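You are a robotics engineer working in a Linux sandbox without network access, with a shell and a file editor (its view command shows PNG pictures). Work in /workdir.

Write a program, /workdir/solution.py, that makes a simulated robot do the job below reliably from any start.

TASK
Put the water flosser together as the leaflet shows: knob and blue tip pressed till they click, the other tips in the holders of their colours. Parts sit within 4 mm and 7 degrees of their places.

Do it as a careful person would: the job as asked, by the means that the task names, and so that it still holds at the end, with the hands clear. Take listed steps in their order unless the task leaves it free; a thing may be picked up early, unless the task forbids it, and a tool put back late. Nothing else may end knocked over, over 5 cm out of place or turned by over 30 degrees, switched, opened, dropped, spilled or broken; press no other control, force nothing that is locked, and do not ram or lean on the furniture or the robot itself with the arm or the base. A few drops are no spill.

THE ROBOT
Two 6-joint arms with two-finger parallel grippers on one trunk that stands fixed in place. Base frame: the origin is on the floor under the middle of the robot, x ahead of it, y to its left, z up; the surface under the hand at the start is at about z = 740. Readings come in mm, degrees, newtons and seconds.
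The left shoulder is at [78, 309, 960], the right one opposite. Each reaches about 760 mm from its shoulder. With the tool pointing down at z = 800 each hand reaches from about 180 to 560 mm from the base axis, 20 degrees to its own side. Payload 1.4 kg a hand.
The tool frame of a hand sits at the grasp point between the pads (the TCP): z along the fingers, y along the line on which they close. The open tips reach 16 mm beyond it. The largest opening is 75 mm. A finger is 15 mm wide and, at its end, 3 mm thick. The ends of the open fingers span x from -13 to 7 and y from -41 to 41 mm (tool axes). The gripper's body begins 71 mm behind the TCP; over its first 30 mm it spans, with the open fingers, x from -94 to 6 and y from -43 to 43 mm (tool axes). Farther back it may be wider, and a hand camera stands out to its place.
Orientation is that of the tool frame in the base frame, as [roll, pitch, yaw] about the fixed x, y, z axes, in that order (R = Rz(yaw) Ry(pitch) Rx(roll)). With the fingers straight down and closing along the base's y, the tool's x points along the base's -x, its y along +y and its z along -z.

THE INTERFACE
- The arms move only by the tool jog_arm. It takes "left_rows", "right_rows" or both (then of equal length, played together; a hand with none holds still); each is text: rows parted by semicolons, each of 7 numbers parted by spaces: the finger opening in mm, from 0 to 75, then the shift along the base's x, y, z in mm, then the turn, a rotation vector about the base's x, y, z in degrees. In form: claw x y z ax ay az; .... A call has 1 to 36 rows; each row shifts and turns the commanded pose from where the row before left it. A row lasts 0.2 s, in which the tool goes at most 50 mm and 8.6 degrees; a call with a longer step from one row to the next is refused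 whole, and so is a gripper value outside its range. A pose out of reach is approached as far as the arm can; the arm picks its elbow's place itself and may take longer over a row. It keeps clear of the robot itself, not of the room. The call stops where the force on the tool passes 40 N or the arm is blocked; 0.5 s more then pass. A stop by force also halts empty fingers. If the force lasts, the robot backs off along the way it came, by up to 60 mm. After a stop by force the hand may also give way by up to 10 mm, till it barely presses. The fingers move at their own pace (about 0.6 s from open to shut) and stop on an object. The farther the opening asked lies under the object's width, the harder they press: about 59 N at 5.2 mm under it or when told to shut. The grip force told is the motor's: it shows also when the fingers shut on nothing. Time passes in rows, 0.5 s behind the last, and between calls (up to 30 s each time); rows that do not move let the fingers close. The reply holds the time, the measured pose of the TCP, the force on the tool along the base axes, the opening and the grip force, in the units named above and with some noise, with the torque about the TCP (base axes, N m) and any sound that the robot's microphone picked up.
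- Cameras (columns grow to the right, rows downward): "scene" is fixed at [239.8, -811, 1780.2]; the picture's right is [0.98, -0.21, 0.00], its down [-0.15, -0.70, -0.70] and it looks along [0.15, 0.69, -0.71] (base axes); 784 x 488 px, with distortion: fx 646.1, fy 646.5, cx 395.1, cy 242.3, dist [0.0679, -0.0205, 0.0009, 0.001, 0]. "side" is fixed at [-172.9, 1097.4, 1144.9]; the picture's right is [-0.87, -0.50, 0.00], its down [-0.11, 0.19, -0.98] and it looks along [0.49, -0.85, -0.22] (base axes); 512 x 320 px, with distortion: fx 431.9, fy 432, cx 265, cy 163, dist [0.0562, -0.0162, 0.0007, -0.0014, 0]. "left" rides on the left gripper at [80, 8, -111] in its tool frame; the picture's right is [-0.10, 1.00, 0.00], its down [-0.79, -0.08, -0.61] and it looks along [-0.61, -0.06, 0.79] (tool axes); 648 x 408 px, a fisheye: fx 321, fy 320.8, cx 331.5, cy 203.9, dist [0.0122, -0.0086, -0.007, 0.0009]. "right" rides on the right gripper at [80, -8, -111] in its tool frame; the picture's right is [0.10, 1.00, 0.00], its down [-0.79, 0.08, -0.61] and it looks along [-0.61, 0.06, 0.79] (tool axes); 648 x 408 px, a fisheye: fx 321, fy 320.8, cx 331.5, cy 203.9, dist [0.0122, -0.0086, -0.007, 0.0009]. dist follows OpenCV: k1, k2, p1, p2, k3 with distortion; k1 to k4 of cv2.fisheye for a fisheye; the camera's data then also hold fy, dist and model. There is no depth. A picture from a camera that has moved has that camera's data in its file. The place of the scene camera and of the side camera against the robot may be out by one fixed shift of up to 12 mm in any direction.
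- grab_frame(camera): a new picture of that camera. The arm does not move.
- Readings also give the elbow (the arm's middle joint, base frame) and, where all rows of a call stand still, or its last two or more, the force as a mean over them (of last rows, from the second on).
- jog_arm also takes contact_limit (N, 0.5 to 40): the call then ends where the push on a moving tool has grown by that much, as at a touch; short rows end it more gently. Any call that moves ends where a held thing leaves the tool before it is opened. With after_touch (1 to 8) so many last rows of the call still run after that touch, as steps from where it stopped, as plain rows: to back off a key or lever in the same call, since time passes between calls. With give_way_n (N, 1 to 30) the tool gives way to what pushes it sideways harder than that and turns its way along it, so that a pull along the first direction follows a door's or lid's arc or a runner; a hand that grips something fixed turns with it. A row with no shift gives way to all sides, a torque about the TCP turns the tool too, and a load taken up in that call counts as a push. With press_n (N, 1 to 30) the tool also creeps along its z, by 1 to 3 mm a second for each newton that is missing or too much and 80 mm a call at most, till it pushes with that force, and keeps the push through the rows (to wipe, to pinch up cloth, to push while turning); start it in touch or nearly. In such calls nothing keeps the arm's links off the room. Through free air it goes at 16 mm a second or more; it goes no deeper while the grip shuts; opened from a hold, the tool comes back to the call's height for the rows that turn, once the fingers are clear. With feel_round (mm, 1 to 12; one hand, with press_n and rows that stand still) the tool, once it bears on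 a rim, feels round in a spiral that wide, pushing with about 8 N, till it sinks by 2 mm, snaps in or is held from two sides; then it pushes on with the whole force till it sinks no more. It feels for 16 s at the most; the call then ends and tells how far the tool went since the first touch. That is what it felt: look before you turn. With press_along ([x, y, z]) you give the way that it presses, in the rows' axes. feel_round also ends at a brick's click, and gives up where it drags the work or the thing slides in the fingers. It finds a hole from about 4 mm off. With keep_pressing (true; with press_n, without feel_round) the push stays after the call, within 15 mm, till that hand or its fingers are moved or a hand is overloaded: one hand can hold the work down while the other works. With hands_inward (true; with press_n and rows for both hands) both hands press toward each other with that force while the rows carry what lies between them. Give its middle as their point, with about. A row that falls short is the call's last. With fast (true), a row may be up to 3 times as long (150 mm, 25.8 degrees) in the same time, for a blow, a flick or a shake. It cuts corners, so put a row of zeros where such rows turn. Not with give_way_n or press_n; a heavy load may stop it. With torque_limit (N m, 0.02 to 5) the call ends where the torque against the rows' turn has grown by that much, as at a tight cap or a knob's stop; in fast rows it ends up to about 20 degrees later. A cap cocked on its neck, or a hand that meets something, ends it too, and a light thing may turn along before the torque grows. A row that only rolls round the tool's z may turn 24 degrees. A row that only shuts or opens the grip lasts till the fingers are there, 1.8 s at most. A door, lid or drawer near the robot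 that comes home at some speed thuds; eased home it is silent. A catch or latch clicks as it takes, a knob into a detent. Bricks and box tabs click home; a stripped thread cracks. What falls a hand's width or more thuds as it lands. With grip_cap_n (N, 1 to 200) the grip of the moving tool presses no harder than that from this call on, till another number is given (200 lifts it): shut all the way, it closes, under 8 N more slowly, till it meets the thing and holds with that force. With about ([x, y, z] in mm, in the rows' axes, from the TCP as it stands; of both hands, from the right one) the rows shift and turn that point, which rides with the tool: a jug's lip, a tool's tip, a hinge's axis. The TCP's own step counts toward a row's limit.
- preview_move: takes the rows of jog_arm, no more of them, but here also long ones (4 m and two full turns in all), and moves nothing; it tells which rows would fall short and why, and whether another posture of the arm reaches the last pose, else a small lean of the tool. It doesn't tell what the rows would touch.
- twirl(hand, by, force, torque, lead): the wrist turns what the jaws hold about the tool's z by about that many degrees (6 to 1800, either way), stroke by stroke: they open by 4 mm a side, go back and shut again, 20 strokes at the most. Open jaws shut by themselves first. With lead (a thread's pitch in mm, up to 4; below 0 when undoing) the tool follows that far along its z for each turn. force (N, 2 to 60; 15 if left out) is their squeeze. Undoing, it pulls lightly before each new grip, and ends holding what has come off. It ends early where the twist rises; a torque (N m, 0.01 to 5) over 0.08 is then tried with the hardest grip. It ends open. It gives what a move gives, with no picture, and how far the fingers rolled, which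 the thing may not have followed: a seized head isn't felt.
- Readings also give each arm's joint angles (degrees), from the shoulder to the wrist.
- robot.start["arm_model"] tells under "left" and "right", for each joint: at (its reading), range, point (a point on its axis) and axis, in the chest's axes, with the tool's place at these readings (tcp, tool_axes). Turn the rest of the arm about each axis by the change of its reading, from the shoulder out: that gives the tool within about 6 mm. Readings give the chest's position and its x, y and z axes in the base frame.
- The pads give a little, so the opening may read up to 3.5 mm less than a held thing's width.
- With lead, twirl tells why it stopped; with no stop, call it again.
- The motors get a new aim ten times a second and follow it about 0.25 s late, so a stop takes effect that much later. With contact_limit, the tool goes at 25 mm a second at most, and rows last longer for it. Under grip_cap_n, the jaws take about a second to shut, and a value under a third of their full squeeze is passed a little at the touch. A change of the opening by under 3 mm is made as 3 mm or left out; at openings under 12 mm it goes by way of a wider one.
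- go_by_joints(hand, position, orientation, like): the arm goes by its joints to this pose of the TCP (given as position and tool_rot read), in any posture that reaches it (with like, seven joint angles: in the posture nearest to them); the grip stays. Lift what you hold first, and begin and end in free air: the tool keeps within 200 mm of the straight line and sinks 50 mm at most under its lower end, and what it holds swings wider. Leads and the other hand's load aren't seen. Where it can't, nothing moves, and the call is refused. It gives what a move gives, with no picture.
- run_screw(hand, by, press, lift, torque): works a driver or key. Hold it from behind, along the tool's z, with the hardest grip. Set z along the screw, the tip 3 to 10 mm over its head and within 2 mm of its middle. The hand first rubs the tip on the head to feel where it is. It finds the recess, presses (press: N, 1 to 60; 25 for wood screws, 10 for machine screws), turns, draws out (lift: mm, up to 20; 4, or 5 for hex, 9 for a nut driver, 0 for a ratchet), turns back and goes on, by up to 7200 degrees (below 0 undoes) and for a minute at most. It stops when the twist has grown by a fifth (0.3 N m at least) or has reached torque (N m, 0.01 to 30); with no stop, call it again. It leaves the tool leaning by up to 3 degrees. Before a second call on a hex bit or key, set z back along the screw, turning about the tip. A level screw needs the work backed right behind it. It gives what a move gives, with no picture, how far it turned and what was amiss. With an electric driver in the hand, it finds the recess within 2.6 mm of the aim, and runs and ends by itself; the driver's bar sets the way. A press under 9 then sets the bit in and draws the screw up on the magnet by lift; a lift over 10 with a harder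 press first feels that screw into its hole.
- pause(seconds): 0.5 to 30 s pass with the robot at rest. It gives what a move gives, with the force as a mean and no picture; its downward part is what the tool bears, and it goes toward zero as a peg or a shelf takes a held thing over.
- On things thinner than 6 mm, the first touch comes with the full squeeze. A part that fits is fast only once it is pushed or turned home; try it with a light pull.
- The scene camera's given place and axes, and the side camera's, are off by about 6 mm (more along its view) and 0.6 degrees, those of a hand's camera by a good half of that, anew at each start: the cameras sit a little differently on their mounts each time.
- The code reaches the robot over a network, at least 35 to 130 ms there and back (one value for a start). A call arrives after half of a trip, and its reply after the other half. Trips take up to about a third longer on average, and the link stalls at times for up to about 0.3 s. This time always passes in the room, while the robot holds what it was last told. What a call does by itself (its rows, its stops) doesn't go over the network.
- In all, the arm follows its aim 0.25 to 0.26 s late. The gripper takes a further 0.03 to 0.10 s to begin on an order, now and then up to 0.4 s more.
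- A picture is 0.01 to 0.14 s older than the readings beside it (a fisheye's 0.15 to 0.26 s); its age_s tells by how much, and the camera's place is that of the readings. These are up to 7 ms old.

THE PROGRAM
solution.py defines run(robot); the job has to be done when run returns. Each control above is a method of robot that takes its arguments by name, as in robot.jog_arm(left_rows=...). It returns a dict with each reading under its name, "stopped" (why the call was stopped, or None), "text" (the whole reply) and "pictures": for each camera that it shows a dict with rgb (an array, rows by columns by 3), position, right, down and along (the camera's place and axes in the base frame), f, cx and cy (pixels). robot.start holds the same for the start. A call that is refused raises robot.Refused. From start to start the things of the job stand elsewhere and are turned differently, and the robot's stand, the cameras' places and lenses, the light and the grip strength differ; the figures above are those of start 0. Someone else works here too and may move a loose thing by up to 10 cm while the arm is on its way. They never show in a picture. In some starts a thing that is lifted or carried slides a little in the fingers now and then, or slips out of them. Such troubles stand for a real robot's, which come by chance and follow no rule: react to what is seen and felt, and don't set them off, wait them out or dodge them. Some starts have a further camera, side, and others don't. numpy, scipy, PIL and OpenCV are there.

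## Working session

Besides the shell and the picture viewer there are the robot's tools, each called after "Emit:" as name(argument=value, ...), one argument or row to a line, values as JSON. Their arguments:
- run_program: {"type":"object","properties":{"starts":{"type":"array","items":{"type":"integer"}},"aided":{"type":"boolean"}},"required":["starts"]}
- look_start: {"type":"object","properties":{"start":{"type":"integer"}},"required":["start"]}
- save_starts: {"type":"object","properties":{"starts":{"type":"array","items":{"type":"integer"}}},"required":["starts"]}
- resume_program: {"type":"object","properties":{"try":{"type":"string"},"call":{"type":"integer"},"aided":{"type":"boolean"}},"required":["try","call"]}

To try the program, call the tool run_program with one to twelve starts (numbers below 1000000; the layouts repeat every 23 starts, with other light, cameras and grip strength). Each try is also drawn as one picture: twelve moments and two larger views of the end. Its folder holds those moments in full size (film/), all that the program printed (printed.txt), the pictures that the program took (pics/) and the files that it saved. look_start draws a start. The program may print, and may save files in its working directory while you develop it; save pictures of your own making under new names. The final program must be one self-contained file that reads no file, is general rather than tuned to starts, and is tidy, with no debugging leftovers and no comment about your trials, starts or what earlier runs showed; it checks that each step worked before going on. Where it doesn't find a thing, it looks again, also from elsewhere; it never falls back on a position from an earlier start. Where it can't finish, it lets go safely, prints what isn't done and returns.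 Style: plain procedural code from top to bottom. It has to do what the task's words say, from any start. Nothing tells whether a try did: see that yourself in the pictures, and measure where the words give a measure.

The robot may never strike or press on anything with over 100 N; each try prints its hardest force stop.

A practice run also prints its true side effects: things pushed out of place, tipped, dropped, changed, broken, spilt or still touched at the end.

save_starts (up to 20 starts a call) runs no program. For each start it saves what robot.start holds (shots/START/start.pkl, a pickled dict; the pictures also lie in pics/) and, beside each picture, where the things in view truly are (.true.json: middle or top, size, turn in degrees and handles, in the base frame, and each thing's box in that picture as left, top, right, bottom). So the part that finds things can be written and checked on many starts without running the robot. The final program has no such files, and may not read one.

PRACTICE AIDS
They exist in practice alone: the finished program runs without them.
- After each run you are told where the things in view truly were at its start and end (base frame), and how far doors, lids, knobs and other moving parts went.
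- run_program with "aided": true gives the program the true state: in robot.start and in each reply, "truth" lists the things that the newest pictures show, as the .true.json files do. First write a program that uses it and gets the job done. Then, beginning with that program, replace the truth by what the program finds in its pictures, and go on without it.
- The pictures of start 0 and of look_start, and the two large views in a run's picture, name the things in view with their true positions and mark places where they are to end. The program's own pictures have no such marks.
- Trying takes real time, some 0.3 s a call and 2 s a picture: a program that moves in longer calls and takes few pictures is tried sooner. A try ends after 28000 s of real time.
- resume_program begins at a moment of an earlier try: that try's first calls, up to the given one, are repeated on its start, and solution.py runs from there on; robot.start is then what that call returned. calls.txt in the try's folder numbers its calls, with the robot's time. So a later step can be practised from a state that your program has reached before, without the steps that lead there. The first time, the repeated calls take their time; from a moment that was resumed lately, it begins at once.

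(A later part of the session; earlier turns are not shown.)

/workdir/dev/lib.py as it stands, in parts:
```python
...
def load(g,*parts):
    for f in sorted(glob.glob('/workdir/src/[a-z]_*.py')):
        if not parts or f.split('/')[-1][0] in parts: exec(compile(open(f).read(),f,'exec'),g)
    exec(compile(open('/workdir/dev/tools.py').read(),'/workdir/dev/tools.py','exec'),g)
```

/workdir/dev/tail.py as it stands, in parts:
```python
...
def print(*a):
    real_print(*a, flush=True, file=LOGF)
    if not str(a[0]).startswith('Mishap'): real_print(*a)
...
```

```bash
cd /workdir; python - <<'E'
import pickle,numpy as np
np.set_printoptions(precision=2,suppress=True)
log,states,ev=pickle.load(open('runs/028_start153/log.pkl','rb'))
for n in list(range(97,143)):
    c,k,r=log[n]
    if c=='jog_arm':
        t=[l for l in r['text'].split('\n') if not l.startswith(('left_', 'right_', 'time_s', 'chest', 'stops so'))]
        if any('reach' in l or 'body' in l for l in t): print(n,[l[:230] for l in t])
for n,cam,s in states:
    if n in (96,98,111,124,137,141,143,149,167,200): print(n,s[6]['right'],s[7]['right'])
E
grep -h "out of reach" runs/023_start116/log.txt runs/026_start1/log.txt | cut -c1-200
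python - <<'E'
import pickle,glob,re,collections
C=collections.Counter()
for d in sorted(glob.glob('/workdir/runs/028*')):
    log,_,_=pickle.load(open(d+'/log.pkl','rb'))
    for c,k,r in log[1:]:
        for l in r['text'].split('\n'):
            if 'joints allow' in l: C[re.sub(r'[\d.]+','#',l)[:200]]+=1
print(C)
E
```

```text
97 ["right hand out of reach, approached as far as the arm can: row 5 (row 5: the arm would meet the robot's body; short by 4.0 mm and 0.0 degrees)", "right joints allow a turn about the tool's z of: [120.0, -70.0]"]
96 [-0.1  -0.4   0.11 -0.17 -0.11 -0.14] [0.34 0.45 0.37 0.96 0.61 0.65]
98 [-0.1  -0.2   0.16 -0.46 -0.11 -0.14] [0.34 0.58 0.41 1.15 0.61 0.65]
111 [-0.1  -0.2   0.14 -0.46 -0.11 -0.01] [0.34 0.58 0.36 1.15 0.61 0.56]
124 [-0.05 -0.2   0.17 -0.46 -0.11 -0.01] [0.31 0.58 0.38 1.15 0.61 0.56]
137 [-0.05  0.16  0.1  -0.97 -0.11 -0.01] [0.31 0.82 0.36 1.49 0.61 0.56]
141 [-0.05  0.52  0.25 -1.2  -0.11 -0.01] [0.31 0.58 0.26 1.25 0.61 0.56]
143 [-0.05  0.57  0.41 -0.99 -0.07 -0.07] [0.31 0.61 0.15 1.11 0.64 0.52]
149 [-0.05  0.63  0.26 -0.79 -0.07 -0.07] [0.31 0.65 0.05 0.98 0.64 0.52]
167 [-0.05  0.61  0.46 -1.05 -0.07 -0.07] [0.31 0.67 0.   0.81 0.64 0.52]
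Mishap: the right hand was sent out of reach
Mishap: the right hand was sent out of reach
Mishap: the right hand was sent out of reach
Mishap: the left hand was sent out of reach
Counter({"left joints allow a turn about the tool's z of: [#, -#]": 1825, "right joints allow a turn about the tool's z of: [#, -#]": 948})
```

```bash
cd /workdir && wc -l src/*.py solution.py && cat dev/build.sh && cat src/a_core.py
```

```text
   414 src/a_core.py
   554 src/b_vision.py
   300 src/c_plan.py
   199 src/d_move.py
   421 src/e_task.py
  2006 solution.py
  3894 total
#!/bin/bash
cd /workdir
cat src/[a-z]_*.py > solution.py
if [ "$1" != final ]; then sed '/^def layout/,/^    return d/d' dev/tools.py >> solution.py; cat dev/tail.py >> solution.py; fi
python -c "import ast;ast.parse(open('/workdir/solution.py').read())" && wc -l solution.py
"""Put the water flosser together.

The places of the parts and the errors of arms and cameras are held in one Kalman filter, which is fed
by fitting the parts' outlines to pictures. Grips and paths are searched against a collision model.
Lengths are in mm, angles in degrees, poses are 4 x 4 frames.
"""
import collections
import copy
import itertools

import cv2
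import numpy as np
from scipy.spatial.transform import Rotation

RAD = np.pi / 180
TABLE = 740.0
HANDS = ('left', 'right')
TIPS = ('blue', 'green', 'yellow', 'pink')


# ---------------------------------------------------------------- frames

def shift(x=0.0, y=0.0, z=0.0):
    p = np.stack(np.broadcast_arrays(x, y, z), -1)
    T = np.tile(np.eye(4), p.shape[:-1] + (1, 1))
    T[..., :3, 3] = p
    return T


def turn(axis, angle):
    a = np.asarray(angle) * RAD
    i, j = ((1, 2), (2, 0), (0, 1))['xyz'.index(axis)]
    T = np.tile(np.eye(4), a.shape + (1, 1))
    T[..., i, i] = T[..., j, j] = np.cos(a)
    T[..., j, i], T[..., i, j] = np.sin(a), -np.sin(a)
    return T


def frame(position, axes):
    T = shift(*position)
    T[:3, :3] = Rotation.from_matrix(axes).as_matrix()
    return T


def inv(T):
    return np.linalg.inv(T)


def apply(T, points):
    return points @ np.swapaxes(T[..., :3, :3], -1, -2) + (T[..., None, :3, 3] if T.ndim > 2 else T[:3, 3])


def nudge(twist):
    return frame(twist[:3], Rotation.from_rotvec(twist[3:], degrees=True).as_matrix())


def twist_of(T):
    return np.r_[T[:3, 3], Rotation.from_matrix(T[:3, :3]).as_rotvec(degrees=True)]


def adjoint(T):
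    """Carries a small twist in the axes of T over to the axes in which T is given."""
    A = np.zeros((6, 6))
    A[:3, :3] = A[3:, 3:] = T[:3, :3]
    A[:3, 3:] = np.cross(T[:3, 3], T[:3, :3].T).T * RAD
    return A


def length(v):
    return np.linalg.norm(v, axis=-1)


def ramp(x, low, high):
    return np.clip((x - low) / (high - low), 0, 1)


def lean_of(T):
    return np.arccos(np.clip(T[2, 2], -1, 1)) / RAD


def yaw_of(T):
    return np.arctan2(T[1, 0], T[0, 0]) / RAD


def flat(T):
    """The pose set level on the table."""
    return shift(T[0, 3], T[1, 3], TABLE) @ turn('z', yaw_of(T))


def wrap(angle):
    return (angle + 180) % 360 - 180


# ---------------------------------------------------------------- arms

FOOT = {'left': shift(60, 300, 960), 'right': shift(60, -300, 960)}
SIDE = {'left': 1, 'right': -1}
UPPER_ARM, FOREARM, WRIST = 264.0, 252.2, 74.0
CHAIN = (('z', shift()), ('y', shift(20)), ('y', shift(z=UPPER_ARM)), ('y', shift(z=FOREARM)),
         ('x', shift(z=WRIST)), ('z', shift()))
TOOL = shift(44, 0, 166.3)
JOINT_LOW = np.array([-80, -45, 16, -68, -75, -110])
JOINT_HIGH = np.array([80, 105, 152, 96, 75, 110])
STIFFNESS = np.array([75, 75, 75, 27, 27, 27])      # N m per radian


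def links(foot, q):
    """The frames of the six joints and of the tool."""
    out = [foot]
    for i, (axis, offset) in enumerate(CHAIN):
        out.append(out[-1] @ offset @ turn(axis, q[..., i]))
    return out[1:] + [out[-1] @ TOOL]


def joints_for(foot, tool):
    """Inverse kinematics; nan where the pose is out of reach."""
    W = inv(foot) @ tool @ inv(TOOL)
    x, y, z = W[..., 0, 3], W[..., 1, 3], W[..., 2, 3]
    swing = np.arctan2(y, x) / RAD
    M = turn('z', -swing) @ W
    pitch = np.arctan2(M[..., 0, 2], M[..., 2, 2]) % (2 * np.pi)
    side = np.arcsin(np.clip(-M[..., 1, 2], -1, 1))
    roll = np.arctan2(M[..., 1, 0], M[..., 1, 1])
    u, v = np.hypot(x, y) - 20 - WRIST * np.sin(pitch), z - WRIST * np.cos(pitch)
    with np.errstate(invalid='ignore'):
        elbow = np.arccos((u * u + v * v - UPPER_ARM ** 2 - FOREARM ** 2) / (2 * UPPER_ARM * FOREARM))
    shoulder = np.arctan2(u, v) - np.arctan2(FOREARM * np.sin(elbow), UPPER_ARM + FOREARM * np.cos(elbow))
    return np.stack([swing * RAD, shoulder, elbow, pitch - shoulder - elbow, side, roll], -1) / RAD


def joint_twists(frames):
    """Twist in the base frame for one degree of each joint, as columns."""
    return np.array([adjoint(T)[:, 3 + 'xyz'.index(axis)] for T, (axis, _) in zip(frames, CHAIN)]).T


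def weight_moments(q):
    """Shape of the weight's moment on each joint."""
    upper, fore, wrist = np.sin(np.cumsum(q[..., 1:4], -1) * RAD).T
    side = np.sin(q[..., 4] * RAD) * np.cos(q[..., 1:4].sum(-1) * RAD).T
    return np.array([0 * side, .58 * upper + .33 * fore + .13 * wrist, .33 * fore + .13 * wrist,
                     .13 * wrist, -.06 * side, 0 * side]).T


# ---------------------------------------------------------------- things

def disc(colour, z0, z1, radius, bore=0.0, x=0.0, y=0.0, blur=0.0):
    return dict(colour=colour, middle=np.array([x, y, (z0 + z1) / 2]),
                half=np.array([radius, radius, (z1 - z0) / 2]), round=True, bore=bore, blur=blur)


def brick(colour, z0, z1, wide, deep, fillet=0.01, x=0.0, y=0.0):
    return dict(colour=colour, middle=np.array([x, y, (z0 + z1) / 2]),
                half=np.array([wide, deep, z1 - z0]) / 2, round=False, fillet=fillet, blur=0.0)


HOLDERS = {'green': (0, -38), 'yellow': (-36, -38), 'pink': (-72, -38)}
SEAT, CUP, SHAFT = (52, 22), (-52, 22), (55, -38)
LEAFLET_LEAN = turn('x', -30.5)

# Solids of each thing in its own frame. Those without a colour only take up room.
SOLIDS = {
    'base': [*[disc(colour, 44, 59.1, 8.3, 0, *xy) for colour, xy in HOLDERS.items()],
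             brick('white', 0, 44, 190, 125, 8), disc('teal', 44, 56, 33.4, 29.8, *SEAT),
             disc('teal', 44, 68, 19.9, 15.8, *CUP), disc('steel', 44, 53.3, 2.9, 0, *SHAFT)],
    'block': [brick('wood', 0, 20, 190, 50)],
    'leaflet': [brick('white', 0, 297, 420, 2), brick(None, 0, 260, 420, 120, y=60)],
    'tank': [disc('teal', 2, 104.6, 28, blur=.9), disc('steel', 3.2, 4.4, 6), disc(None, 0, 105, 29)],
    'wand': [disc('teal', 105.4, 119, 11.8), disc('white', 0, 103, 15), disc('steel', 29.6, 31.6, 15.2)],
    'lid': [disc('teal', 11.4, 24.5, 7.6), disc('white', 8.6, 10.6, 28.8), disc('white', .8, 9, 25.3)],
    'knob': [disc('teal', .3, 15.3, 13.1, blur=.25)],
    **{tip: [disc(tip, 14.4, 30, 7.1), disc(tip, 30, 75, 2.25), disc(tip, 0, 14, 3.5), disc(None, 75, 83, 4),
             *[disc(None, 83, 91, 3, y=y) for y in (-8, -3, 3, 8)]] for tip in TIPS},
}
THINGS = tuple(SOLIDS)

ORDER = ('knob', 'tank', 'lid', 'wand', 'blue', 'green', 'yellow', 'pink')
CLICKING = ('knob', 'blue')
# What each part goes onto, its frame there, and how far above that it first meets the rim.
PLACES = {'knob': ('base', shift(*SHAFT, 44), 9.3), 'tank': ('base', shift(*SEAT, 44), 12),
          'lid': ('tank', shift(z=97), 8), 'wand': ('base', shift(*CUP, 44), 24),
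          'blue': ('wand', shift(z=105), 14),
          **{tip: ('base', shift(*xy, 45), 14) for tip, xy in HOLDERS.items()}}


# ---------------------------------------------------------------- the filter

NODES = THINGS + ('scene', 'left foot', 'right foot', 'left camera', 'right camera')
ARM_TERMS = tuple(f'{hand} {term}' for hand in HANDS for term in ('offset', 'sag', 'wobble'))
SLOT = {name: slice(6 * i, 6 * i + 6) for i, name in enumerate(NODES + ARM_TERMS)}
WOBBLE = np.array([.15, .15, .15, .25, .25, .25])

cov = np.zeros((6 * len(SLOT), 6 * len(SLOT)))
parent = {}     # node -> the node that carries it, None for the room
rest = {}       # node -> its frame in that of its parent
error = {term: np.zeros(6) for term in ARM_TERMS}
read = {}       # hand -> joint angles as read
opening = {}    # hand -> width between the fingers
grasp = {}      # hand -> width at which it took what it holds
missing = set()     # things that weren't where they should have shown
FILTER = (cov, parent, rest, error, missing)


def restore(saved):
    saved = copy.deepcopy(saved)
    cov[:] = saved[0]
    for live, old in zip(FILTER[1:], saved[1:]):
        live.clear()
        live.update(old)


def bend(hand, q):
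    """True joint angles less those read."""
    return error[hand + ' offset'] + error[hand + ' wobble'] + error[hand + ' sag'] * weight_moments(q)


def true_links(hand, q=None):
    q = read[hand] if q is None else q
    return links(rest[hand + ' foot'], q + bend(hand, q))


def joints_to(hand, tool):
    """The readings at which the tool truly has this pose."""
    q = joints_for(rest[hand + ' foot'], tool)
    return q - bend(hand, q)


def pose(node):
    if node is None:
        return np.eye(4)
    return true_links(node)[-1] if node in HANDS else pose(parent[node]) @ rest[node]


def known(*left_out):
    return {name: pose(name) for name in THINGS if name in rest and name not in left_out}


def rides(node, carrier):
    return node == carrier or node in rest and rides(parent[node], carrier)


def held_by(hand):
    return next((name for name in THINGS if name in rest and parent[name] == hand), None)


def place_of(name):
    return pose(PLACES[name][0]) @ PLACES[name][1]


def height_of(name):
    return (inv(place_of(name)) @ pose(name))[2, 3]


def upright_in_place(name):
    """The part's frame in its carrier, were it home as it is turned now."""
    return PLACES[name][1] @ turn('z', yaw_of(inv(place_of(name)) @ pose(name)))


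def fallen(T):
    return lean_of(T) > 20


def entered(name):
    """Whether the part has gone in past the rim of its place."""
    if name not in PLACES or PLACES[name][0] not in rest:
        return False
    T = inv(place_of(name)) @ pose(name)
    over = length(T[:2, 3]) < (6 if name == 'knob' else 10 if name in HOLDERS else 14)
    return over and -9 < T[2, 3] < PLACES[name][2] - 3.5 and lean_of(T) < 15


def sensitivity(node):
    """Twist of the node in the base frame for a unit of each state."""
    if node is None:
        return np.zeros((6, len(cov)))
    if node in HANDS:
        J, twists = sensitivity(node + ' foot'), joint_twists(true_links(node))
        J[:, SLOT[node + ' offset']] = J[:, SLOT[node + ' wobble']] = twists
        J[:, SLOT[node + ' sag']] = twists * weight_moments(read[node])
        return J
    J = sensitivity(parent[node])
    J[:, SLOT[node]] = adjoint(pose(node))
    return J


def relative(node, other):
    """Twist of the node against the other, in the node's own axes, for a unit of each state."""
    return adjoint(inv(pose(node))) @ (sensitivity(node) - sensitivity(other))


def absorb(H, prior, twist, posterior):
    """Takes in that the twist H x, of the prior covariance, was found to have this mean and covariance."""
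    gain = cov @ H.T @ np.linalg.inv(prior)
    step = gain @ twist
    cov[:] -= gain @ (prior - posterior) @ gain.T
    cov[:] = (cov + cov.T) / 2
    for node in rest:
        rest[node] = rest[node] @ nudge(step[SLOT[node]])
    for term in error:
        error[term] += step[SLOT[term]]


def loosen(node, sigma, axes=None):
    """Adds doubt about the node's pose, along and about the given axes (else the room's, at the node)."""
    T = pose(node)
    A = adjoint(inv(T) @ (shift(*T[:3, 3]) if axes is None else axes)) * sigma
    cov[SLOT[node], SLOT[node]] += A @ A.T


def forget(node):
    cov[SLOT[node], :] = cov[:, SLOT[node]] = 0
    rest.pop(node, None)


def settle(node, carrier, local, sigma):
    """Starts the node afresh at this frame of its carrier."""
    forget(node)
    parent[node], rest[node] = carrier, local
    loosen(node, sigma)


def hand_over(node, carrier):
    """From now on the node rides with another carrier."""
    H, slot = relative(node, carrier), SLOT[node]
    rest[node], parent[node] = inv(pose(carrier)) @ pose(node), carrier
    cov[slot, :] = H @ cov
    cov[:, slot] = cov @ H.T


def reframe(node, T):
    """Takes T, given in the node's frame, as its frame from now on."""
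    A, slot = adjoint(inv(T)), SLOT[node]
    rest[node] = rest[node] @ T
    cov[slot, :] = A @ cov[slot, :]
    cov[:, slot] = cov[:, slot] @ A.T


def note_joints(hand, q):
    """Takes new joint readings; the arm's unexplained error wanders as it moves."""
    travel = np.abs(q - read.get(hand, q))
    keep = np.exp(-travel.max() / 40) * np.where(travel > .08, .97, 1)
    slot = SLOT[hand + ' wobble']
    error[hand + ' wobble'] *= keep
    cov[slot, :] *= keep[:, None]
    cov[:, slot] *= keep
    cov[slot, slot] += np.diag(WOBBLE ** 2 * (1 - keep ** 2))
    read[hand] = q


def tool_as_read(reply, hand):
    axes = Rotation.from_euler('xyz', reply[hand + '_tool_rot'], degrees=True).as_matrix()
    return frame(reply[hand + '_position'], axes)


def camera_as_read(picture):
    return frame(picture['position'], np.array([picture['right'], picture['down'], picture['along']]).T)


def doubt_arm(hand):
    """Adds as much doubt about the arm's errors as there is before any picture."""
    for term, sigma in (('offset', [.7, .9, .9, 2.3, 2, 2.3]), ('sag', [0, .7, 1, 2.5, 2, 0]), ('wobble', WOBBLE)):
        slot = SLOT[f'{hand} {term}']
        cov[slot, slot] += np.diag(np.square(sigma))


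def start_filter(start):
    settle('scene', None, camera_as_read(start['pictures']['scene']), [8, 8, 8, .6, .6, .6])
    for hand in HANDS:
        tool = tool_as_read(start, hand)
        doubt_arm(hand)
        note_joints(hand, joints_for(FOOT[hand], tool))
        opening[hand] = start[hand + '_grip_width']
        settle(hand + ' foot', None, FOOT[hand], [6, 6, 6, .7, .7, .7])
        settle(hand + ' camera', hand, inv(tool) @ camera_as_read(start['pictures'][hand]), [3, 3, 5, .4, .4, .4])


# ---------------------------------------------------------------- the robot's body, as balls

def ball_grid(xs, ys, zs, radius):
    return np.array([[x, y, z, radius] for x in xs for y in ys for z in zs], float)


def finger_balls():
    """One finger, its pad at y = 0."""
    balls = []
    for z in (14.3, 10.5, 6, 0, -7, -16, -27, -39, -51):
        radius = np.interp(z, [-50, 14.3], [14, 1.7])
        far = np.interp(z, [-47, -38, -22, 0, 16], [-94, -60, -40, -20, -7]) + radius
        balls += [[x, radius, z, radius] for x in np.linspace(6 - radius, far, int((6 - far) / (radius + 3)) + 1)]
    return np.array(balls)


FINGER = finger_balls()
PALM = np.vstack([ball_grid(np.linspace(-83, -5, 6), np.linspace(-32, 32, 5), [-70], 12.5),
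                  ball_grid([-44], [0], [-105, -130, -155, -180], 32), ball_grid([-44], [0], [-205, -240], 42),
                  ball_grid([-83], [0], [-95], 16), ball_grid([0, 20, 40, 60], [0], [-122], 12),
                  ball_grid([88], [-6, 6], [-120], 22)])
ARM_BALLS = {1: ball_grid([0], [0], np.linspace(0, UPPER_ARM, 6), 50),
             2: ball_grid([-20], [0], np.linspace(0, FOREARM, 7), 48),
             3: ball_grid([-45, -80], [0], [WRIST], 40)}


def hand_balls(width):
    finger = FINGER + [0, width / 2, 0, 0]
    return np.vstack([finger, finger * [1, -1, 1, 1], PALM])


def placed(T, balls):
    centres = apply(T, balls[:, :3])
    return np.concatenate([centres, np.broadcast_to(balls[:, 3:], centres.shape[:-1] + (1,))], -1)


def body_balls(frames, width):
    return np.concatenate([placed(frames[-1], hand_balls(width))]
                          + [placed(frames[i], balls) for i, balls in ARM_BALLS.items()], -2)
```

```bash
cd /workdir && cat src/b_vision.py
```

```text
# ---------------------------------------------------------------- pictures

COLOURS = ('dark', 'white', 'steel', 'wood', 'teal') + TIPS
FURNISHINGS = ('base', 'block', 'leaflet')
PICTURE_NOISE = np.diag(np.square([.1, .1, .1, .15, .15, .15]))
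FINGERTIP = np.array([6.5, 1.2, 16])
table_tone = {}     # camera -> the table's colour in its last picture that showed enough of it


def project(picture, points):
    x, y, z = np.moveaxis(points, -1, 0)
    k = picture['dist']
    if picture['model'] == 'fisheye':
        r = np.hypot(x, y) + 1e-9
        t = np.minimum(np.arctan2(r, z), 1.5)
        s = t * t
        gain = t * (1 + s * (k[0] + s * (k[1] + s * (k[2] + s * k[3])))) / r
        a, b = x * gain, y * gain
    else:
        x, y = x / np.maximum(z, 1), y / np.maximum(z, 1)
        s = np.minimum(x * x + y * y, 1.5)
        gain = 1 + s * (k[0] + s * (k[1] + s * k[4]))
        a = x * gain + 2 * k[2] * x * y + k[3] * (s + 2 * x * x)
        b = y * gain + 2 * k[3] * x * y + k[2] * (s + 2 * y * y)
    return np.stack([picture['cx'] + picture['f'] * a, picture['cy'] + picture['fy'] * b], -1)


def sample(image, pixels):
    flat = pixels.reshape(-1, 2).astype(np.float32)
    grid = np.pad(flat, ((0, 1024 - len(flat) % 1024), (0, 0))).reshape(-1, 1024, 2)
    values = cv2.remap(image, grid, None, cv2.INTER_LINEAR).reshape((-1,) + image.shape[2:])
    return values[:len(flat)].reshape(pixels.shape[:-1] + image.shape[2:])


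def shade(view, colour, pixels):
    """How well the pixels match the colour; colour is an index into COLOURS, or an array of them."""
    height, width = view['rgb'].shape[:2]
    row = np.clip(pixels[..., 1], 0, height - 1) + height * np.asarray(colour)
    return sample(view['colours'], np.stack([np.clip(pixels[..., 0], 0, width - 1), row], -1))


def pixels_of(view, points):
    return project(view['picture'], apply(inv(pose(view['node'])), points))


def make_view(picture, camera):
    """Soft colour maps, measured against the table's own colour, and a mask of what the robot leaves free."""
    rgb = picture['rgb'].astype(np.float32)
    view = dict(picture=picture, hand=camera, node=camera if camera == 'scene' else camera + ' camera',
                rgb=cv2.GaussianBlur(rgb, (0, 0), .6), seen={})
    log = np.log(cv2.GaussianBlur(rgb, (0, 0), .7) + 10)
    tones = np.dstack([log[..., 0] - log[..., 1], log[..., 2] - log[..., 1], log.mean(2)])
    free = cv2.erode((cv2.blur(rgb.max(2), (9, 9)) > 0).astype(np.float32), np.ones((9, 9)), borderValue=0)
    for hand in HANDS:
        balls = placed(inv(pose(view['node'])), body_balls(true_links(hand), opening[hand]))
        for ball in balls[(balls[:, 2] > 50) & (hand != camera)]:
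            centre = project(picture, ball[:3]).astype(int)
            cv2.circle(free, centre.tolist(), int(picture['f'] * ball[3] / ball[2]) + 2, 0, -1)
    spots = np.mgrid[340:760:12, -450:500:12, TABLE:TABLE + 1].reshape(3, -1).T
    spots = pixels_of(view, spots[~hidden(view, spots, known(*missing))])
    table = sample(tones, spots[sample(free, spots) > .9])
    table = table[table[:, 2] > 4]
    if len(table) > 60:
        middling = np.abs(table[:, 2] - np.sort(table[:, 2])[len(table) // 2]) < .3
        table_tone[camera] = np.median(table[middling], 0)
    u, v, light = np.moveaxis(tones - table_tone.get(camera, np.median(tones, (0, 1))), 2, 0)
    grey = ramp(np.abs(u - .04), .14, .08) * ramp(np.abs(v + .05), .2, .12)
    maps = dict(dark=ramp(light, -.7, -1), steel=np.clip(1.5 - 3 * light, 0, 5),
                white=grey * np.clip(2.5 * light + 6 * (u - v), 0, 2),
                wood=ramp(u, .1, .18) * ramp(-v, .2, .32) * ramp(u + .4 * v, -.08, 0),
                teal=ramp(-u, .04, .1) * ramp(v - .55 * u, -.03, .03) * ramp(v + .3 * u, .2, .1),
                blue=ramp(v - .2 * u, .15, .3) * ramp(u, .25, .1) * ramp(light, -.1, -.3),
                green=ramp(-v, .15, .3) * ramp(u + .1 * v, -.03, -.15),
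                yellow=ramp(-v, .4, .6) * ramp(u, .03, .12) * ramp(u + .4 * v, .03, -.05),
                pink=ramp(u, .15, .3) * ramp(v + .3 * u, -.1, 0))
    shaded_teal = cv2.GaussianBlur(u, (0, 0), 1.5) < -.13
    black = ((maps['dark'] > .5) & (np.hypot(u, v) < .33) & ~shaded_teal).astype(np.uint8)
    _, patches, stats, _ = cv2.connectedComponentsWithStats(cv2.morphologyEx(black, cv2.MORPH_OPEN, np.ones((3, 3))))
    black = (patches > 0) & (stats[patches, cv2.CC_STAT_AREA] > 900)
    view['free'] = free * (1 - cv2.dilate(black.astype(np.float32), np.ones((5, 5))))
    view['colours'] = np.vstack([maps[colour] for colour in COLOURS]).astype(np.float32)
    return view


def round_outline(solid, eye, step):
    """Points, tangents and outward directions of a round solid's edges, about its middle."""
    radius, _, half = solid['half']
    far, bearing = np.hypot(*eye[:2]), np.arctan2(eye[1], eye[0])
    up, pieces = np.array([0, 0, 1.0]), []
    rims = [(radius, half, eye[2] < half, 1, 1), (radius, -half, eye[2] > -half, 1, -1)]
    if solid['bore']:
        rims += [(solid['bore'], half, True, -1, 1), (solid['bore'], -half, False, -1, 0)]
    for r, z, near, outward, upward in rims if radius > 2.5 else ():
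        span = np.arccos(min(1, r / far))
        span = span if near else np.pi - span
        count = int(2 * span * r / step) + 2
        a = bearing + (0 if near else np.pi) + span * np.linspace(-1, 1, 2 * count + 1)[1::2]
        e = np.c_[np.cos(a), np.sin(a), 0 * a]
        pieces.append((r * e + z * up, np.cross(up, e), outward * e + upward * up))
    for side in (-1, 1) if far > radius else ():
        a = bearing + side * np.arccos(radius / far)
        e = np.array([np.cos(a), np.sin(a), 0])
        count = int(2 * half / step * far / length(eye)) + 1
        z = half * np.linspace(-1, 1, 2 * count + 1)[1::2]
        pieces.append((radius * e + np.outer(z, up), np.tile(up, (count, 1)), np.tile(e, (count, 1))))
    return pieces


def brick_outline(solid, eye, step):
    """The same for a brick with rounded edges."""
    fillet, core, pieces = solid['fillet'], solid['half'] - solid['fillet'], []
    for i, a, b, side in itertools.product(range(3), (-1, 1), (-1, 1), (-1, 1)):
        along, signs = np.eye(3)[i], np.roll([0, a, b], i)
        sight = (eye - signs * core) * (1 - along)
        ratio = min(1, fillet / length(sight))
        sight = sight / length(sight)
        e = sight * ratio + side * np.cross(along, sight) * np.sqrt(1 - ratio ** 2)
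        if (e * signs > 0).sum() == 2 and core[i] > 6:
            count = int(core[i] / step) + 1
            s = (core[i] - 5) * np.linspace(-1, 1, 2 * count + 1)[1::2]
            pieces.append((signs * core + fillet * e + np.outer(s, along), np.tile(along, (count, 1)),
                           np.tile(e, (count, 1))))
    return pieces


def hidden_by(solid, eye, points):
    """Whether the solid lies between the eye and the points; all in the frame of its thing."""
    origin, rays = eye - solid['middle'], points - eye
    rays = np.where(np.abs(rays) < 1e-9, 1e-9, rays)
    half = solid['half'] - (.1 if solid['round'] else .3 + .4 * solid['fillet'])
    a, b = (-half - origin) / rays, (half - origin) / rays
    enter = np.maximum(np.minimum(a, b).max(1), 0)
    leave = np.minimum(np.maximum(a, b).min(1), 1 - .7 / length(rays))
    if not solid['round']:
        return enter < leave
    nearest = np.clip(-(rays[:, :2] @ origin[:2]) / (rays[:, :2] ** 2).sum(1), enter, leave)
    first, least, last = (length(origin[:2] + t[:, None] * rays[:, :2]) for t in (enter, nearest, leave))
    return (enter < leave) & (least < half[0] - .1) & (np.maximum(first, last) > solid['bore'] + .2)


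def hidden(view, points, frames, colour=None):
    """Whether any of these things (or only their solids of one colour) hides the points."""
    eye, out = pose(view['node'])[:3, 3], np.zeros(len(points), bool)
    for name, T in frames.items():
        back = inv(T)
        local_eye, local = apply(back, eye), apply(back, points)
        for solid in SOLIDS[name]:
            if solid['colour'] and colour in (None, solid['colour']):
                out |= hidden_by(solid, local_eye, local)
    return out


def misleading(view, name, T, eye, points, solids):
    """Which of the thing's edges are easily mistaken, by points just inside them."""
    if name == 'wand' and parent.get(name) == 'base':
        return solids == 2      # the gap between it and its cup would pass for its ring
    out = np.zeros(len(points), bool)
    if name == 'knob' and eye[2] < 16 + .55 * length(eye[:2]) < 110:
        out |= points[:, 2] > 13        # seen flat, its top mirrors the room
    if name == 'knob' and parent.get(name) in HANDS:
        out |= hidden(view, apply(T, 2 * points - eye), known(name), 'teal')    # the rings behind it have its colour
    return out


def outline(view, name, T):
    """The edges that the thing would show at T, in its own frame."""
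    eye = apply(inv(T), pose(view['node'])[:3, 3])
    step = max(1, 3 * length(eye) / view['picture']['f'])
    pieces = []
    for i, solid in enumerate(SOLIDS[name]):
        edges = round_outline if solid['round'] else brick_outline
        for points, along, outward in edges(solid, eye - solid['middle'], step) if solid['colour'] else []:
            tags = np.tile([i, COLOURS.index(solid['colour'])], (len(points), 1))
            pieces.append((points + solid['middle'], along, outward, tags))
    points, along, outward, tags = (np.concatenate(part) for part in zip(*pieces))
    across = np.cross(along, points - eye)
    across *= (np.sign((across * outward).sum(1)) / length(across))[:, None]
    facing = ~hidden(view, apply(T, points), {} if name == 'tank' else {name: T})
    facing &= ~misleading(view, name, T, eye, points - 2 * across, tags[:, 0])
    shown = facing & ~hidden(view, apply(T, points), known(name, *missing))
    return dict(points=points[shown], along=along[shown], across=across[shown],
                solid=tags[shown, 0], colour=tags[shown, 1], whole=facing.sum())


def contrast(view, edges, T, moves, gap):
    """How much more of their colour lies inside the edges than outside, for each move of the thing."""
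    pick = slice(None, None, len(edges['points']) // 120 + 1)
    points, across = edges['points'][pick], edges['across'][pick]
    inner, outer = (pixels_of(view, apply(T, points + s * gap * across) + moves[:, None]) for s in (-1, 1))
    steps = shade(view, edges['colour'][pick], inner) - shade(view, edges['colour'][pick], outer)
    free = sample(view['free'], outer)
    return (steps * free).sum(1) / np.maximum(free.sum(1), .6 * len(points) + 1)


def seek(view, colour, pixels, normals, reach):
    """Distance along each normal to the edge at which its colour ends, and whether there is one."""
    s = np.arange(-int(2 * reach) - 7, int(2 * reach) + 8) / 2
    line = pixels[:, None] + s[:, None] * normals[:, None]
    match, rgb, rows = shade(view, colour[:, None], line), sample(view['rgb'], line), np.arange(len(line))
    drop = (match[:, 1:-11] + match[:, 3:-9] - match[:, 9:-3] - match[:, 11:-1]) / 2
    drop *= np.exp(-.35 * (s[6:-6] / reach) ** 2)
    i = drop.argmax(1) + 6
    slope = np.einsum('nsc,nc->ns', rgb[:, :-2] - rgb[:, 2:], rgb[rows, i - 4] - rgb[rows, i + 4])
    peak = slope[rows[:, None], i[:, None] + np.arange(-4, 3)].argmax(1)
    j = i - 4 + peak
    before, top, after = slope[rows, j - 1], slope[rows, j], slope[rows, j + 1]
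    offset = s[j + 1] + .25 * (before - after) / np.minimum(before - 2 * top + after, -1e-6)
    offset = np.where((peak > 0) & (peak < 6), offset, s[i])
    free = sample(view['free'], pixels + offset[:, None] * normals)
    return offset, (drop.max(1) > .35) & (free > .5)


def linearise(view, T, points, normals):
    """How far the points' pixels go along their normals for each part of a twist of their frame."""
    pixels = pixels_of(view, apply(T, points[:, None] + .01 * np.vstack([np.zeros(3), np.eye(3)])))
    gradient = np.einsum('nkc,nc->nk', pixels[:, 1:] - pixels[:, :1], normals) / .01
    return np.c_[gradient, np.cross(points, gradient) * RAD]


def fit(view, name, T, prior, twist, reaches):
    """Draws the thing's outline onto the picture's edges, starting from T moved by the twist."""
    count = len(SOLIDS[name])
    scale = view['picture']['f'] / length(T[:3, 3] - pose(view['node'])[:3, 3])
    noise = np.hypot(.3, [solid['blur'] * scale / 2 for solid in SOLIDS[name]])
    weight = np.diag(np.r_[np.zeros(6), noise ** -2])
    weight[:6, :6] = np.linalg.inv(prior)
    state = np.r_[twist, np.zeros(count)]
    for n, reach in enumerate(reaches):
        now = T @ nudge(state[:6])
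        if n in (0, 2):
            edges = outline(view, name, now)
        points = edges['points']
        pixels = pixels_of(view, apply(now, points))
        tangents = pixels_of(view, apply(now, points + .1 * edges['along'])) - pixels
        normals = tangents[:, ::-1] * [1, -1] / (length(tangents)[:, None] + 1e-12)
        outward = pixels_of(view, apply(now, points + .1 * edges['across'])) - pixels
        normals *= np.sign((outward * normals).sum(1))[:, None]
        offset, found = seek(view, edges['colour'], pixels, normals, reach)
        J = np.c_[linearise(view, now, points, normals), np.eye(count)[edges['solid']]]
        target = offset + J[:, :6] @ state[:6]
        share = found * np.minimum(1, 14 / (np.bincount(edges['solid'], found, count) + 1))[edges['solid']]
        sigma = np.maximum(noise[edges['solid']], reach / 8)
        for _ in range(4):
            w = share / (sigma ** 2 + ((target - J @ state) / 2.2) ** 2)
            posterior = np.linalg.inv(weight + J.T @ (w[:, None] * J))
            state = posterior @ (J.T @ (w * target))
    agree = found & (np.abs(target - J @ state) < 3.3 * sigma)
    due = agree | (sample(view['free'], pixels) > .5)
    inside = shade(view, edges['colour'], pixels - 1.5 * normals) > .4
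    blends = inside & (shade(view, edges['colour'], pixels + 2 * normals) > .4)
    faint = (edges['colour'] < COLOURS.index('wood')) | (name == 'tank')
    against = (due & ~agree & ~blends) * np.where(faint, .4, 1)
    return dict(twist=state[:6], posterior=posterior[:6, :6], agree=agree.sum(), due=due.sum(), total=len(points),
                support=agree.sum() / max(1, agree.sum() + against.sum()),
                share=agree.sum() / max(1, due.sum(), .7 * edges['whole']),
                surprise=np.sqrt(state[:6] @ weight[:6, :6] @ state[:6]))


def middle_of(name):
    return np.mean([solid['middle'] for solid in SOLIDS[name] if solid['colour']], 0)


def match(view, name, T, prior):
    """The best fit of a thing that is near T, by a search across the line of sight where the doubt is wide."""
    middle = middle_of(name)
    sight = middle - apply(inv(T), pose(view['node'])[:3, 3])
    pixel = length(sight) / view['picture']['f']
    plane = np.linalg.svd(sight[None])[2][1:]
    A = plane @ adjoint(shift(*-middle))[:3]
    spread = A @ prior @ A.T
    doubt = np.sqrt(np.linalg.eigvalsh(spread)[1]) / pixel
    if doubt < 1.3:
        return dict(fit(view, name, T, prior, np.zeros(6), (4, 3, 2)), doubt=doubt)
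    span = min(3.5 * doubt, 60)
    steps = np.mgrid[-1:1:41j, -1:1:41j].reshape(2, -1).T * span * pixel
    scores = contrast(view, outline(view, name, T), T, steps @ plane @ T[:3, :3].T, max(1.5, span / 16) * pixel)
    best = steps[np.argmax(scores - .01 * (steps @ np.linalg.inv(spread) * steps).sum(1))]
    reaches = (10, 7, 5, 3, 2) if name in FURNISHINGS else (5, 4, 3, 2)
    return dict(fit(view, name, T, prior, prior @ A.T @ np.linalg.solve(spread, best), reaches), doubt=doubt)


def upset(name):
    """How far the thing may have moved unseen, and along and about which axes."""
    T = pose(name)
    if parent[name] in HANDS:
        tool = pose(parent[name])
        return [1.5, .3, 3.5, 1, 4, 2], shift(*tool[:3, 3]) @ turn('z', np.arctan2(-tool[0, 1], tool[1, 1]) / RAD)
    if parent[name] is None:
        return [8, 8, .3, .3, .3, 6], shift(*T[:3, 3])
    return [1, 1, 1.5, 2, 2, .1], shift(*T[:3, 3])


def absent(view, name, edges):
    """Whether much of the thing would lie in plain view, apart from all others, and yet its colour doesn't show."""
    points = apply(pose(name), edges['points'] - 1.5 * edges['across'])
    axes, plain = pose(view['node'])[:3, :2].T, np.ones(len(points), bool)
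    for aside in 4 * np.vstack([np.zeros(3), axes, -axes]):
        plain &= sample(view['free'], pixels_of(view, points + aside)) > .5
        plain &= ~hidden(view, points + aside, known(name))
    telling = plain & (edges['colour'] >= COLOURS.index('wood'))
    tinted = telling & (shade(view, edges['colour'], pixels_of(view, points)) > .4)
    return plain.sum() > max(14, .45 * len(points)) and tinted.sum() <= .2 * telling.sum()


def sharpness(view, name, T):
    """The share of the thing's outline at T along which the picture has an edge, of whatever colours."""
    edges = outline(view, name, T)
    inner, outer = (pixels_of(view, apply(T, edges['points'] + s * edges['across'])) for s in (-.7, .7))
    steps = length(np.log((sample(view['rgb'], inner) + 10) / (sample(view['rgb'], outer) + 10)))
    free = sample(view['free'], outer)
    return ramp(steps, .08, .25) @ free / (free.sum() + 1)


def slipped(view, name):
    """Among the frames in the hand to which a held part may have slid and swung, the one that suits the picture."""
    tool, options = pose(parent[name]), []
    down = tool[:3, 1] * tool[2, 1] - [0, 0, 1]
    moves = np.outer(np.arange(-10, 42), down)
    for angle in (0,) if name in ('knob', 'lid', 'base') else range(-12, 13, 3):
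        T = tool @ shift(z=8) @ turn('y', angle) @ shift(z=-8) @ rest[name]
        scores = contrast(view, outline(view, name, T), T, moves, 1) - .001 * length(moves) - .003 * abs(angle)
        options.append((scores.max(), inv(tool) @ shift(*moves[scores.argmax()]) @ T))
    return max(options, key=lambda option: option[0])[1]


def measure(view, name):
    """Fits the thing near where the filter has it. A small part's distance is trusted less than its bearing."""
    T, H, noise = pose(name), relative(name, view['node']), PICTURE_NOISE.copy()
    if name not in FURNISHINGS:
        sight = middle_of(name) - apply(inv(T), pose(view['node'])[:3, 3])
        noise[:3, :3] += np.outer(sight, sight) * (.03 if parent[name] == view['hand'] else .01) ** 2
    prior = H @ cov @ H.T + noise
    return dict(match(view, name, T, prior), H=H, prior=prior)


def measure_moved(view, name, first):
    """Supposes that the thing has moved a little, and keeps that if it fits better than the first measure."""
    before, unmoved = copy.deepcopy(FILTER), pose(name) @ nudge(first['twist'])
    if parent[name] in HANDS:
        rest[name] = slipped(view, name)
    loosen(name, *upset(name))
    second = measure(view, name)
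    if parent[name] in HANDS:
        needed = .95 * first['agree'] if first['surprise'] > 3.5 else 1.15 * first['agree'] + 4
        gain = sharpness(view, name, pose(name) @ nudge(second['twist'])) - sharpness(view, name, unmoved)
        better = gain > .03 and second['agree'] > needed and second['support'] > .6 and second['share'] > .3
    else:
        better = second['support'] > .75 and second['share'] > .45
    if better and second['support'] > first['support'] - .05 and second['surprise'] < 5:
        return second
    restore(before)
    return first


def track(view, name, lenient=True):
    """Updates the thing from the view. Gives the share of its outline seen; under 0 where it should show and doesn't."""
    edges = outline(view, name, pose(name))
    if (sample(view['free'], pixels_of(view, apply(pose(name), edges['points']))) > .5).sum() < 12:
        return 0
    result = measure(view, name)
    poor = result['support'] < .6 or result['surprise'] > 6
    if parent[name] in HANDS:
        suspect = parent[name] == view['hand'] and not entered(name)
    else:
        suspect = poor and (parent[name] is None or view['hand'] in HANDS)
    if lenient and suspect:
        result = measure_moved(view, name, result)
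    if (result['support'] > .6 and result['agree'] >= max(10, .25 * result['due']) and result['surprise'] < 6
            and result['share'] > min(.35, result['doubt'] / 15)):
        absorb(result['H'], result['prior'], result['twist'], result['posterior'])
        missing.discard(name)
        return result['share']
    if result['support'] < .4 and absent(view, name, edges):
        missing.add(name)
        return -1
    return -.1 * (result['due'] > .4 * edges['whole'])


def track_all(view, lenient=True, first='base'):
    return {name: track(view, name, lenient) for name in sorted(known(), key=lambda name: name != first)}


def register(view):
    """Tracks all things in a hand's view from afar.

    One false match can mislead the rest. So where several don't fit, each is tried first, with the arm in doubt."""
    apart = [name for name in known() if parent[name] is None]
    before = copy.deepcopy(FILTER)
    seen = track_all(view)
    best, top = copy.deepcopy(FILTER), sum(seen[name] for name in apart) + 1
    if sum(seen[name] < 0 for name in apart) > 1:
        for first in [name for name in apart if seen[name]]:
            restore(before)
            doubt_arm(view['hand'])
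            again = track_all(view, False, first)
            score = sum(again[name] for name in apart)
            if score > top:
                best, top, seen = copy.deepcopy(FILTER), score, again
    restore(best)
    return seen


def find_fingertip(view, pixel, axes):
    """How far the finger's dark, wedge-shaped end lies from the pixel, along it and across; None if unclear."""
    grid = np.mgrid[-40:40:.5, -40:40:.5]
    dark = shade(view, COLOURS.index('dark'), pixel + np.moveaxis(grid, 0, -1) @ axes)
    down, across = np.mgrid[-9:5:.5, -8:8.5:.5]
    wedge = ramp(np.minimum(-.4 - down, 2 - .42 * down - np.abs(across)), -1, 1).astype(np.float32)
    misfit = cv2.matchTemplate(dark, wedge, cv2.TM_SQDIFF) / wedge.size
    i, j = np.unravel_index(misfit.argmin(), misfit.shape)
    return grid[:, i, j] - [down[0, 0], across[0, 0]] if misfit[i, j] < .04 else None


def check_fingers(view):
    """Finds the ends of the open fingers in the hand's own picture, which tells how the camera sits."""
    hand, rows, offsets = view['hand'], [], []
    T, H = pose(hand), relative(hand, view['node'])
    for side in (-1, 1):
        end = (FINGERTIP + [0, opening[hand] / 2, 0]) * [1, side, 1]
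        pixel, root = pixels_of(view, apply(T, np.array([end, end - [4, 0, 10]])))
        axes = np.array([pixel - root, (pixel - root)[::-1] * [1, -1]]) / length(pixel - root)
        offsets.append(find_fingertip(view, pixel, axes))
        rows.append(linearise(view, T, np.array([end, end]), axes))
    if any(offset is None for offset in offsets):
        return
    J, offsets, prior = np.vstack(rows), np.concatenate(offsets), H @ cov @ H.T + PICTURE_NOISE
    spread = J @ prior @ J.T + .7 ** 2 * np.eye(4)
    if offsets @ np.linalg.solve(spread, offsets) < 36:
        gain = prior @ J.T @ np.linalg.inv(spread)
        absorb(H, prior, gain @ offsets, prior - gain @ J @ prior)


# How a thing may rest on the table, the yaws to try, the solids by whose colour it is looked for, the grid's step.
STANDING = [(shift(), [0])]
LEANING = [(shift(z=29 * np.sin(lean * RAD)) @ turn('y', lean), range(0, 360, 15)) for lean in (35, 60)]
SEARCHES = {
    'base': ([(shift(), range(0, 360, 8))], (0, 1, 2), 4),
    'block': ([(shift(), range(0, 180, 6))], (0,), 5),
    'leaflet': ([(LEAFLET_LEAN, range(-114, -65, 4))], (0,), 12),
    'tank': (STANDING + [(shift(z=29) @ turn('y', 90), range(0, 180, 10))] + LEANING, (0,), 4),
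    'wand': (STANDING + [(shift(z=15) @ turn('y', 90), range(0, 360, 6))], (0,), 3),
    'lid': (STANDING, (0,), 3),
    'knob': (STANDING + [(shift(z=13) @ turn('y', 90), range(0, 180, 20))], (0,), 3),
    **{tip: ([(shift(z=6.3), [0]), (shift(z=7) @ turn('y', 92), range(0, 360, 5))], (0,), 2) for tip in TIPS},
}


def guesses(view, name, stances, floor):
    """Poses over these points of the floor at which the thing's outline suits the picture, best first."""
    _, anchors, step = SEARCHES[name]
    eye, others, out = pose(view['node'])[:3, 3], known(name, *missing), []
    for (stance, yaws), anchor in itertools.product(stances, anchors):
        solid = SOLIDS[name][anchor]
        spots = floor + [0, 0, apply(stance, solid['middle'])[2]]
        pixels = pixels_of(view, spots)
        spots = spots[shade(view, COLOURS.index(solid['colour']), pixels) * sample(view['free'], pixels) > .5]
        spots = spots[~hidden(view, eye + 2 * (spots - eye), others, solid['colour'])]
        cells = np.unique(spots[:, :2] // (40 * step), axis=0, return_inverse=True)[1].ravel()
        for cell, yaw in itertools.product(np.unique(cells), yaws):
            group = spots[cells == cell]
            centre = group.mean(0)
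            T = shift(*centre) @ turn('z', yaw) @ frame([0, 0, 0], stance[:3, :3]) @ shift(*-solid['middle'])
            edges = outline(view, name, T)
            if len(edges['points']) > 10:
                gap = max(.6 * step, 1.5 * length(centre - eye) / view['picture']['f'])
                scores = contrast(view, edges, T, group - centre, gap)
                out.append((scores.max(), shift(*(group[scores.argmax()] - centre)) @ T))
    return [T for score, T in sorted(out, key=lambda guess: -guess[0]) if score > .15]


def candidates(view, name, anywhere):
    """Poses that the thing might have, each with its doubt. A part that has been lost may also have fallen."""
    stances, _, step = SEARCHES[name]
    floor = np.mgrid[180:1000:step, -620:620:step, TABLE:TABLE + 1].reshape(3, -1).T
    H = adjoint(inv(shift(500, 0, TABLE))) @ sensitivity(view['node'])
    far, lean = step + np.sqrt(np.trace((H @ cov @ H.T)[:3, :3])), 1.5 if name in TIPS else .2
    if name in rest and not anywhere:
        floor = floor[length(floor[:, :2] - pose(name)[:2, 3]) < 250]
    poses = guesses(view, name, stances[:1], floor)[:4]
    out = [(T, [far, far, .3, lean, lean, 6]) for T in poses]
    if name in PLACES and {name, 'base', PLACES[name][0]} <= set(rest) and (name in missing or fallen(pose(name))):
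        floor[:, 2] += 44 * (np.abs(apply(inv(pose('base')), floor)[:, :2]) < [95, 62]).all(1)
        out += [(T, [far, far, 2, 4, 4, 6]) for T in guesses(view, name, stances[:2], floor)[:4]]
        out += [(T, [far, far, 3, 9, 9, 9]) for T in guesses(view, name, stances[2:], floor)[:6]]
        out.append((place_of(name), [2, 2, 3, 2, 2, 1]))
    return out


def plausible(view, name):
    """Whether a fallen part shows its colour all over and doesn't cut through other things."""
    solid, others = SOLIDS[name][0], known(name, *missing)
    points = apply(pose(name), solid['middle'] + solid['half'] * np.mgrid[-.5:1:.5, -.5:1:.5, -.7:.8:.2].reshape(3, -1).T)
    pixels = pixels_of(view, points[~hidden(view, points, others)])
    free = sample(view['free'], pixels)
    tinted = shade(view, COLOURS.index(solid['colour']), pixels) > .4
    return tinted @ free > .6 * free.sum() and gaps(placed(pose(name), part_balls(name)), others).min() > -7


def try_place(views, name, T, sigma):
    """Supposes the thing at T and tells how far the views bear that out; nothing unless the first one does."""
    settle(name, None, T, sigma)
    score = track(views[0], name, False)
    if score < .35 or name in PLACES and fallen(T) and not plausible(views[0], name):
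        return 0
    score += sum(max(-.6, track(view, name, False)) for view in views[1:])
    return score * (.8 if name in PLACES and fallen(T) else 1)


def search(views, name, anywhere):
    """Looks for the thing in the views and takes the place that they bear out best. Tells whether there was one."""
    before = best = copy.deepcopy(FILTER)
    top = max(.45, sum(view['seen'].get(name, 0) for view in views) + .1)
    for view in views:
        for T, sigma in candidates(view, name, anywhere):
            score = try_place([view] + [other for other in views if other is not view], name, T, sigma)
            if score > top:
                top, best = score, copy.deepcopy(FILTER)
            restore(before)
    restore(best)
    if best is not before:
        missing.discard(name)
    return best is not before


def dark_spot(view, point):
    """How much darker the picture is at about this point than a little way round it."""
    axes, steel = pose(view['node'])[:3, :2].T, COLOURS.index('steel')
    near = point + np.mgrid[-4:5, -4:5].reshape(2, -1).T @ axes
    inner, outer = pixels_of(view, near), pixels_of(view, near[:, None] + 11 * np.vstack([axes, -axes]))
    depth = shade(view, steel, inner) - np.sort(shade(view, steel, outer), 1)[:, 2]
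    return (depth * sample(view['free'], outer).min(1)).max()


def check_tank_ends(views):
    """The bottom of a lying tank is the end with the dark valve."""
    ends = apply(pose('tank'), np.array([[0, 0, 3.8], [0, 0, 102.8]]))
    bottom, top = (sum(dark_spot(view, end) for view in views) for end in ends)
    if top > bottom + .1:
        reframe('tank', shift(z=106.6) @ turn('x', 180))


def check_lid(views):
    """Tries whether the lid rests with one side on the tank's rim, and keeps that if it fits much better."""
    before, (carrier, local, rim), found = copy.deepcopy(FILTER), PLACES['lid'], []
    for T in [local, *local @ turn('z', np.arange(0, 360, 45)) @ shift(2, 0, rim / 2) @ turn('y', -9)]:
        settle('lid', carrier, T, [1, 1, .5, 1.5, 1.5, .1])
        fits = [measure(view, 'lid') for view in views]
        found.append((sum(result['agree'] for result in fits), T @ nudge(fits[0]['twist'])))
    restore(before)
    score, T = max(found, key=lambda option: option[0])
    if score > 1.2 * found[0][0] and lean_of(T) > 6:
        settle('lid', carrier, T, [1, 1, 1, 1.5, 1.5, .1])
```

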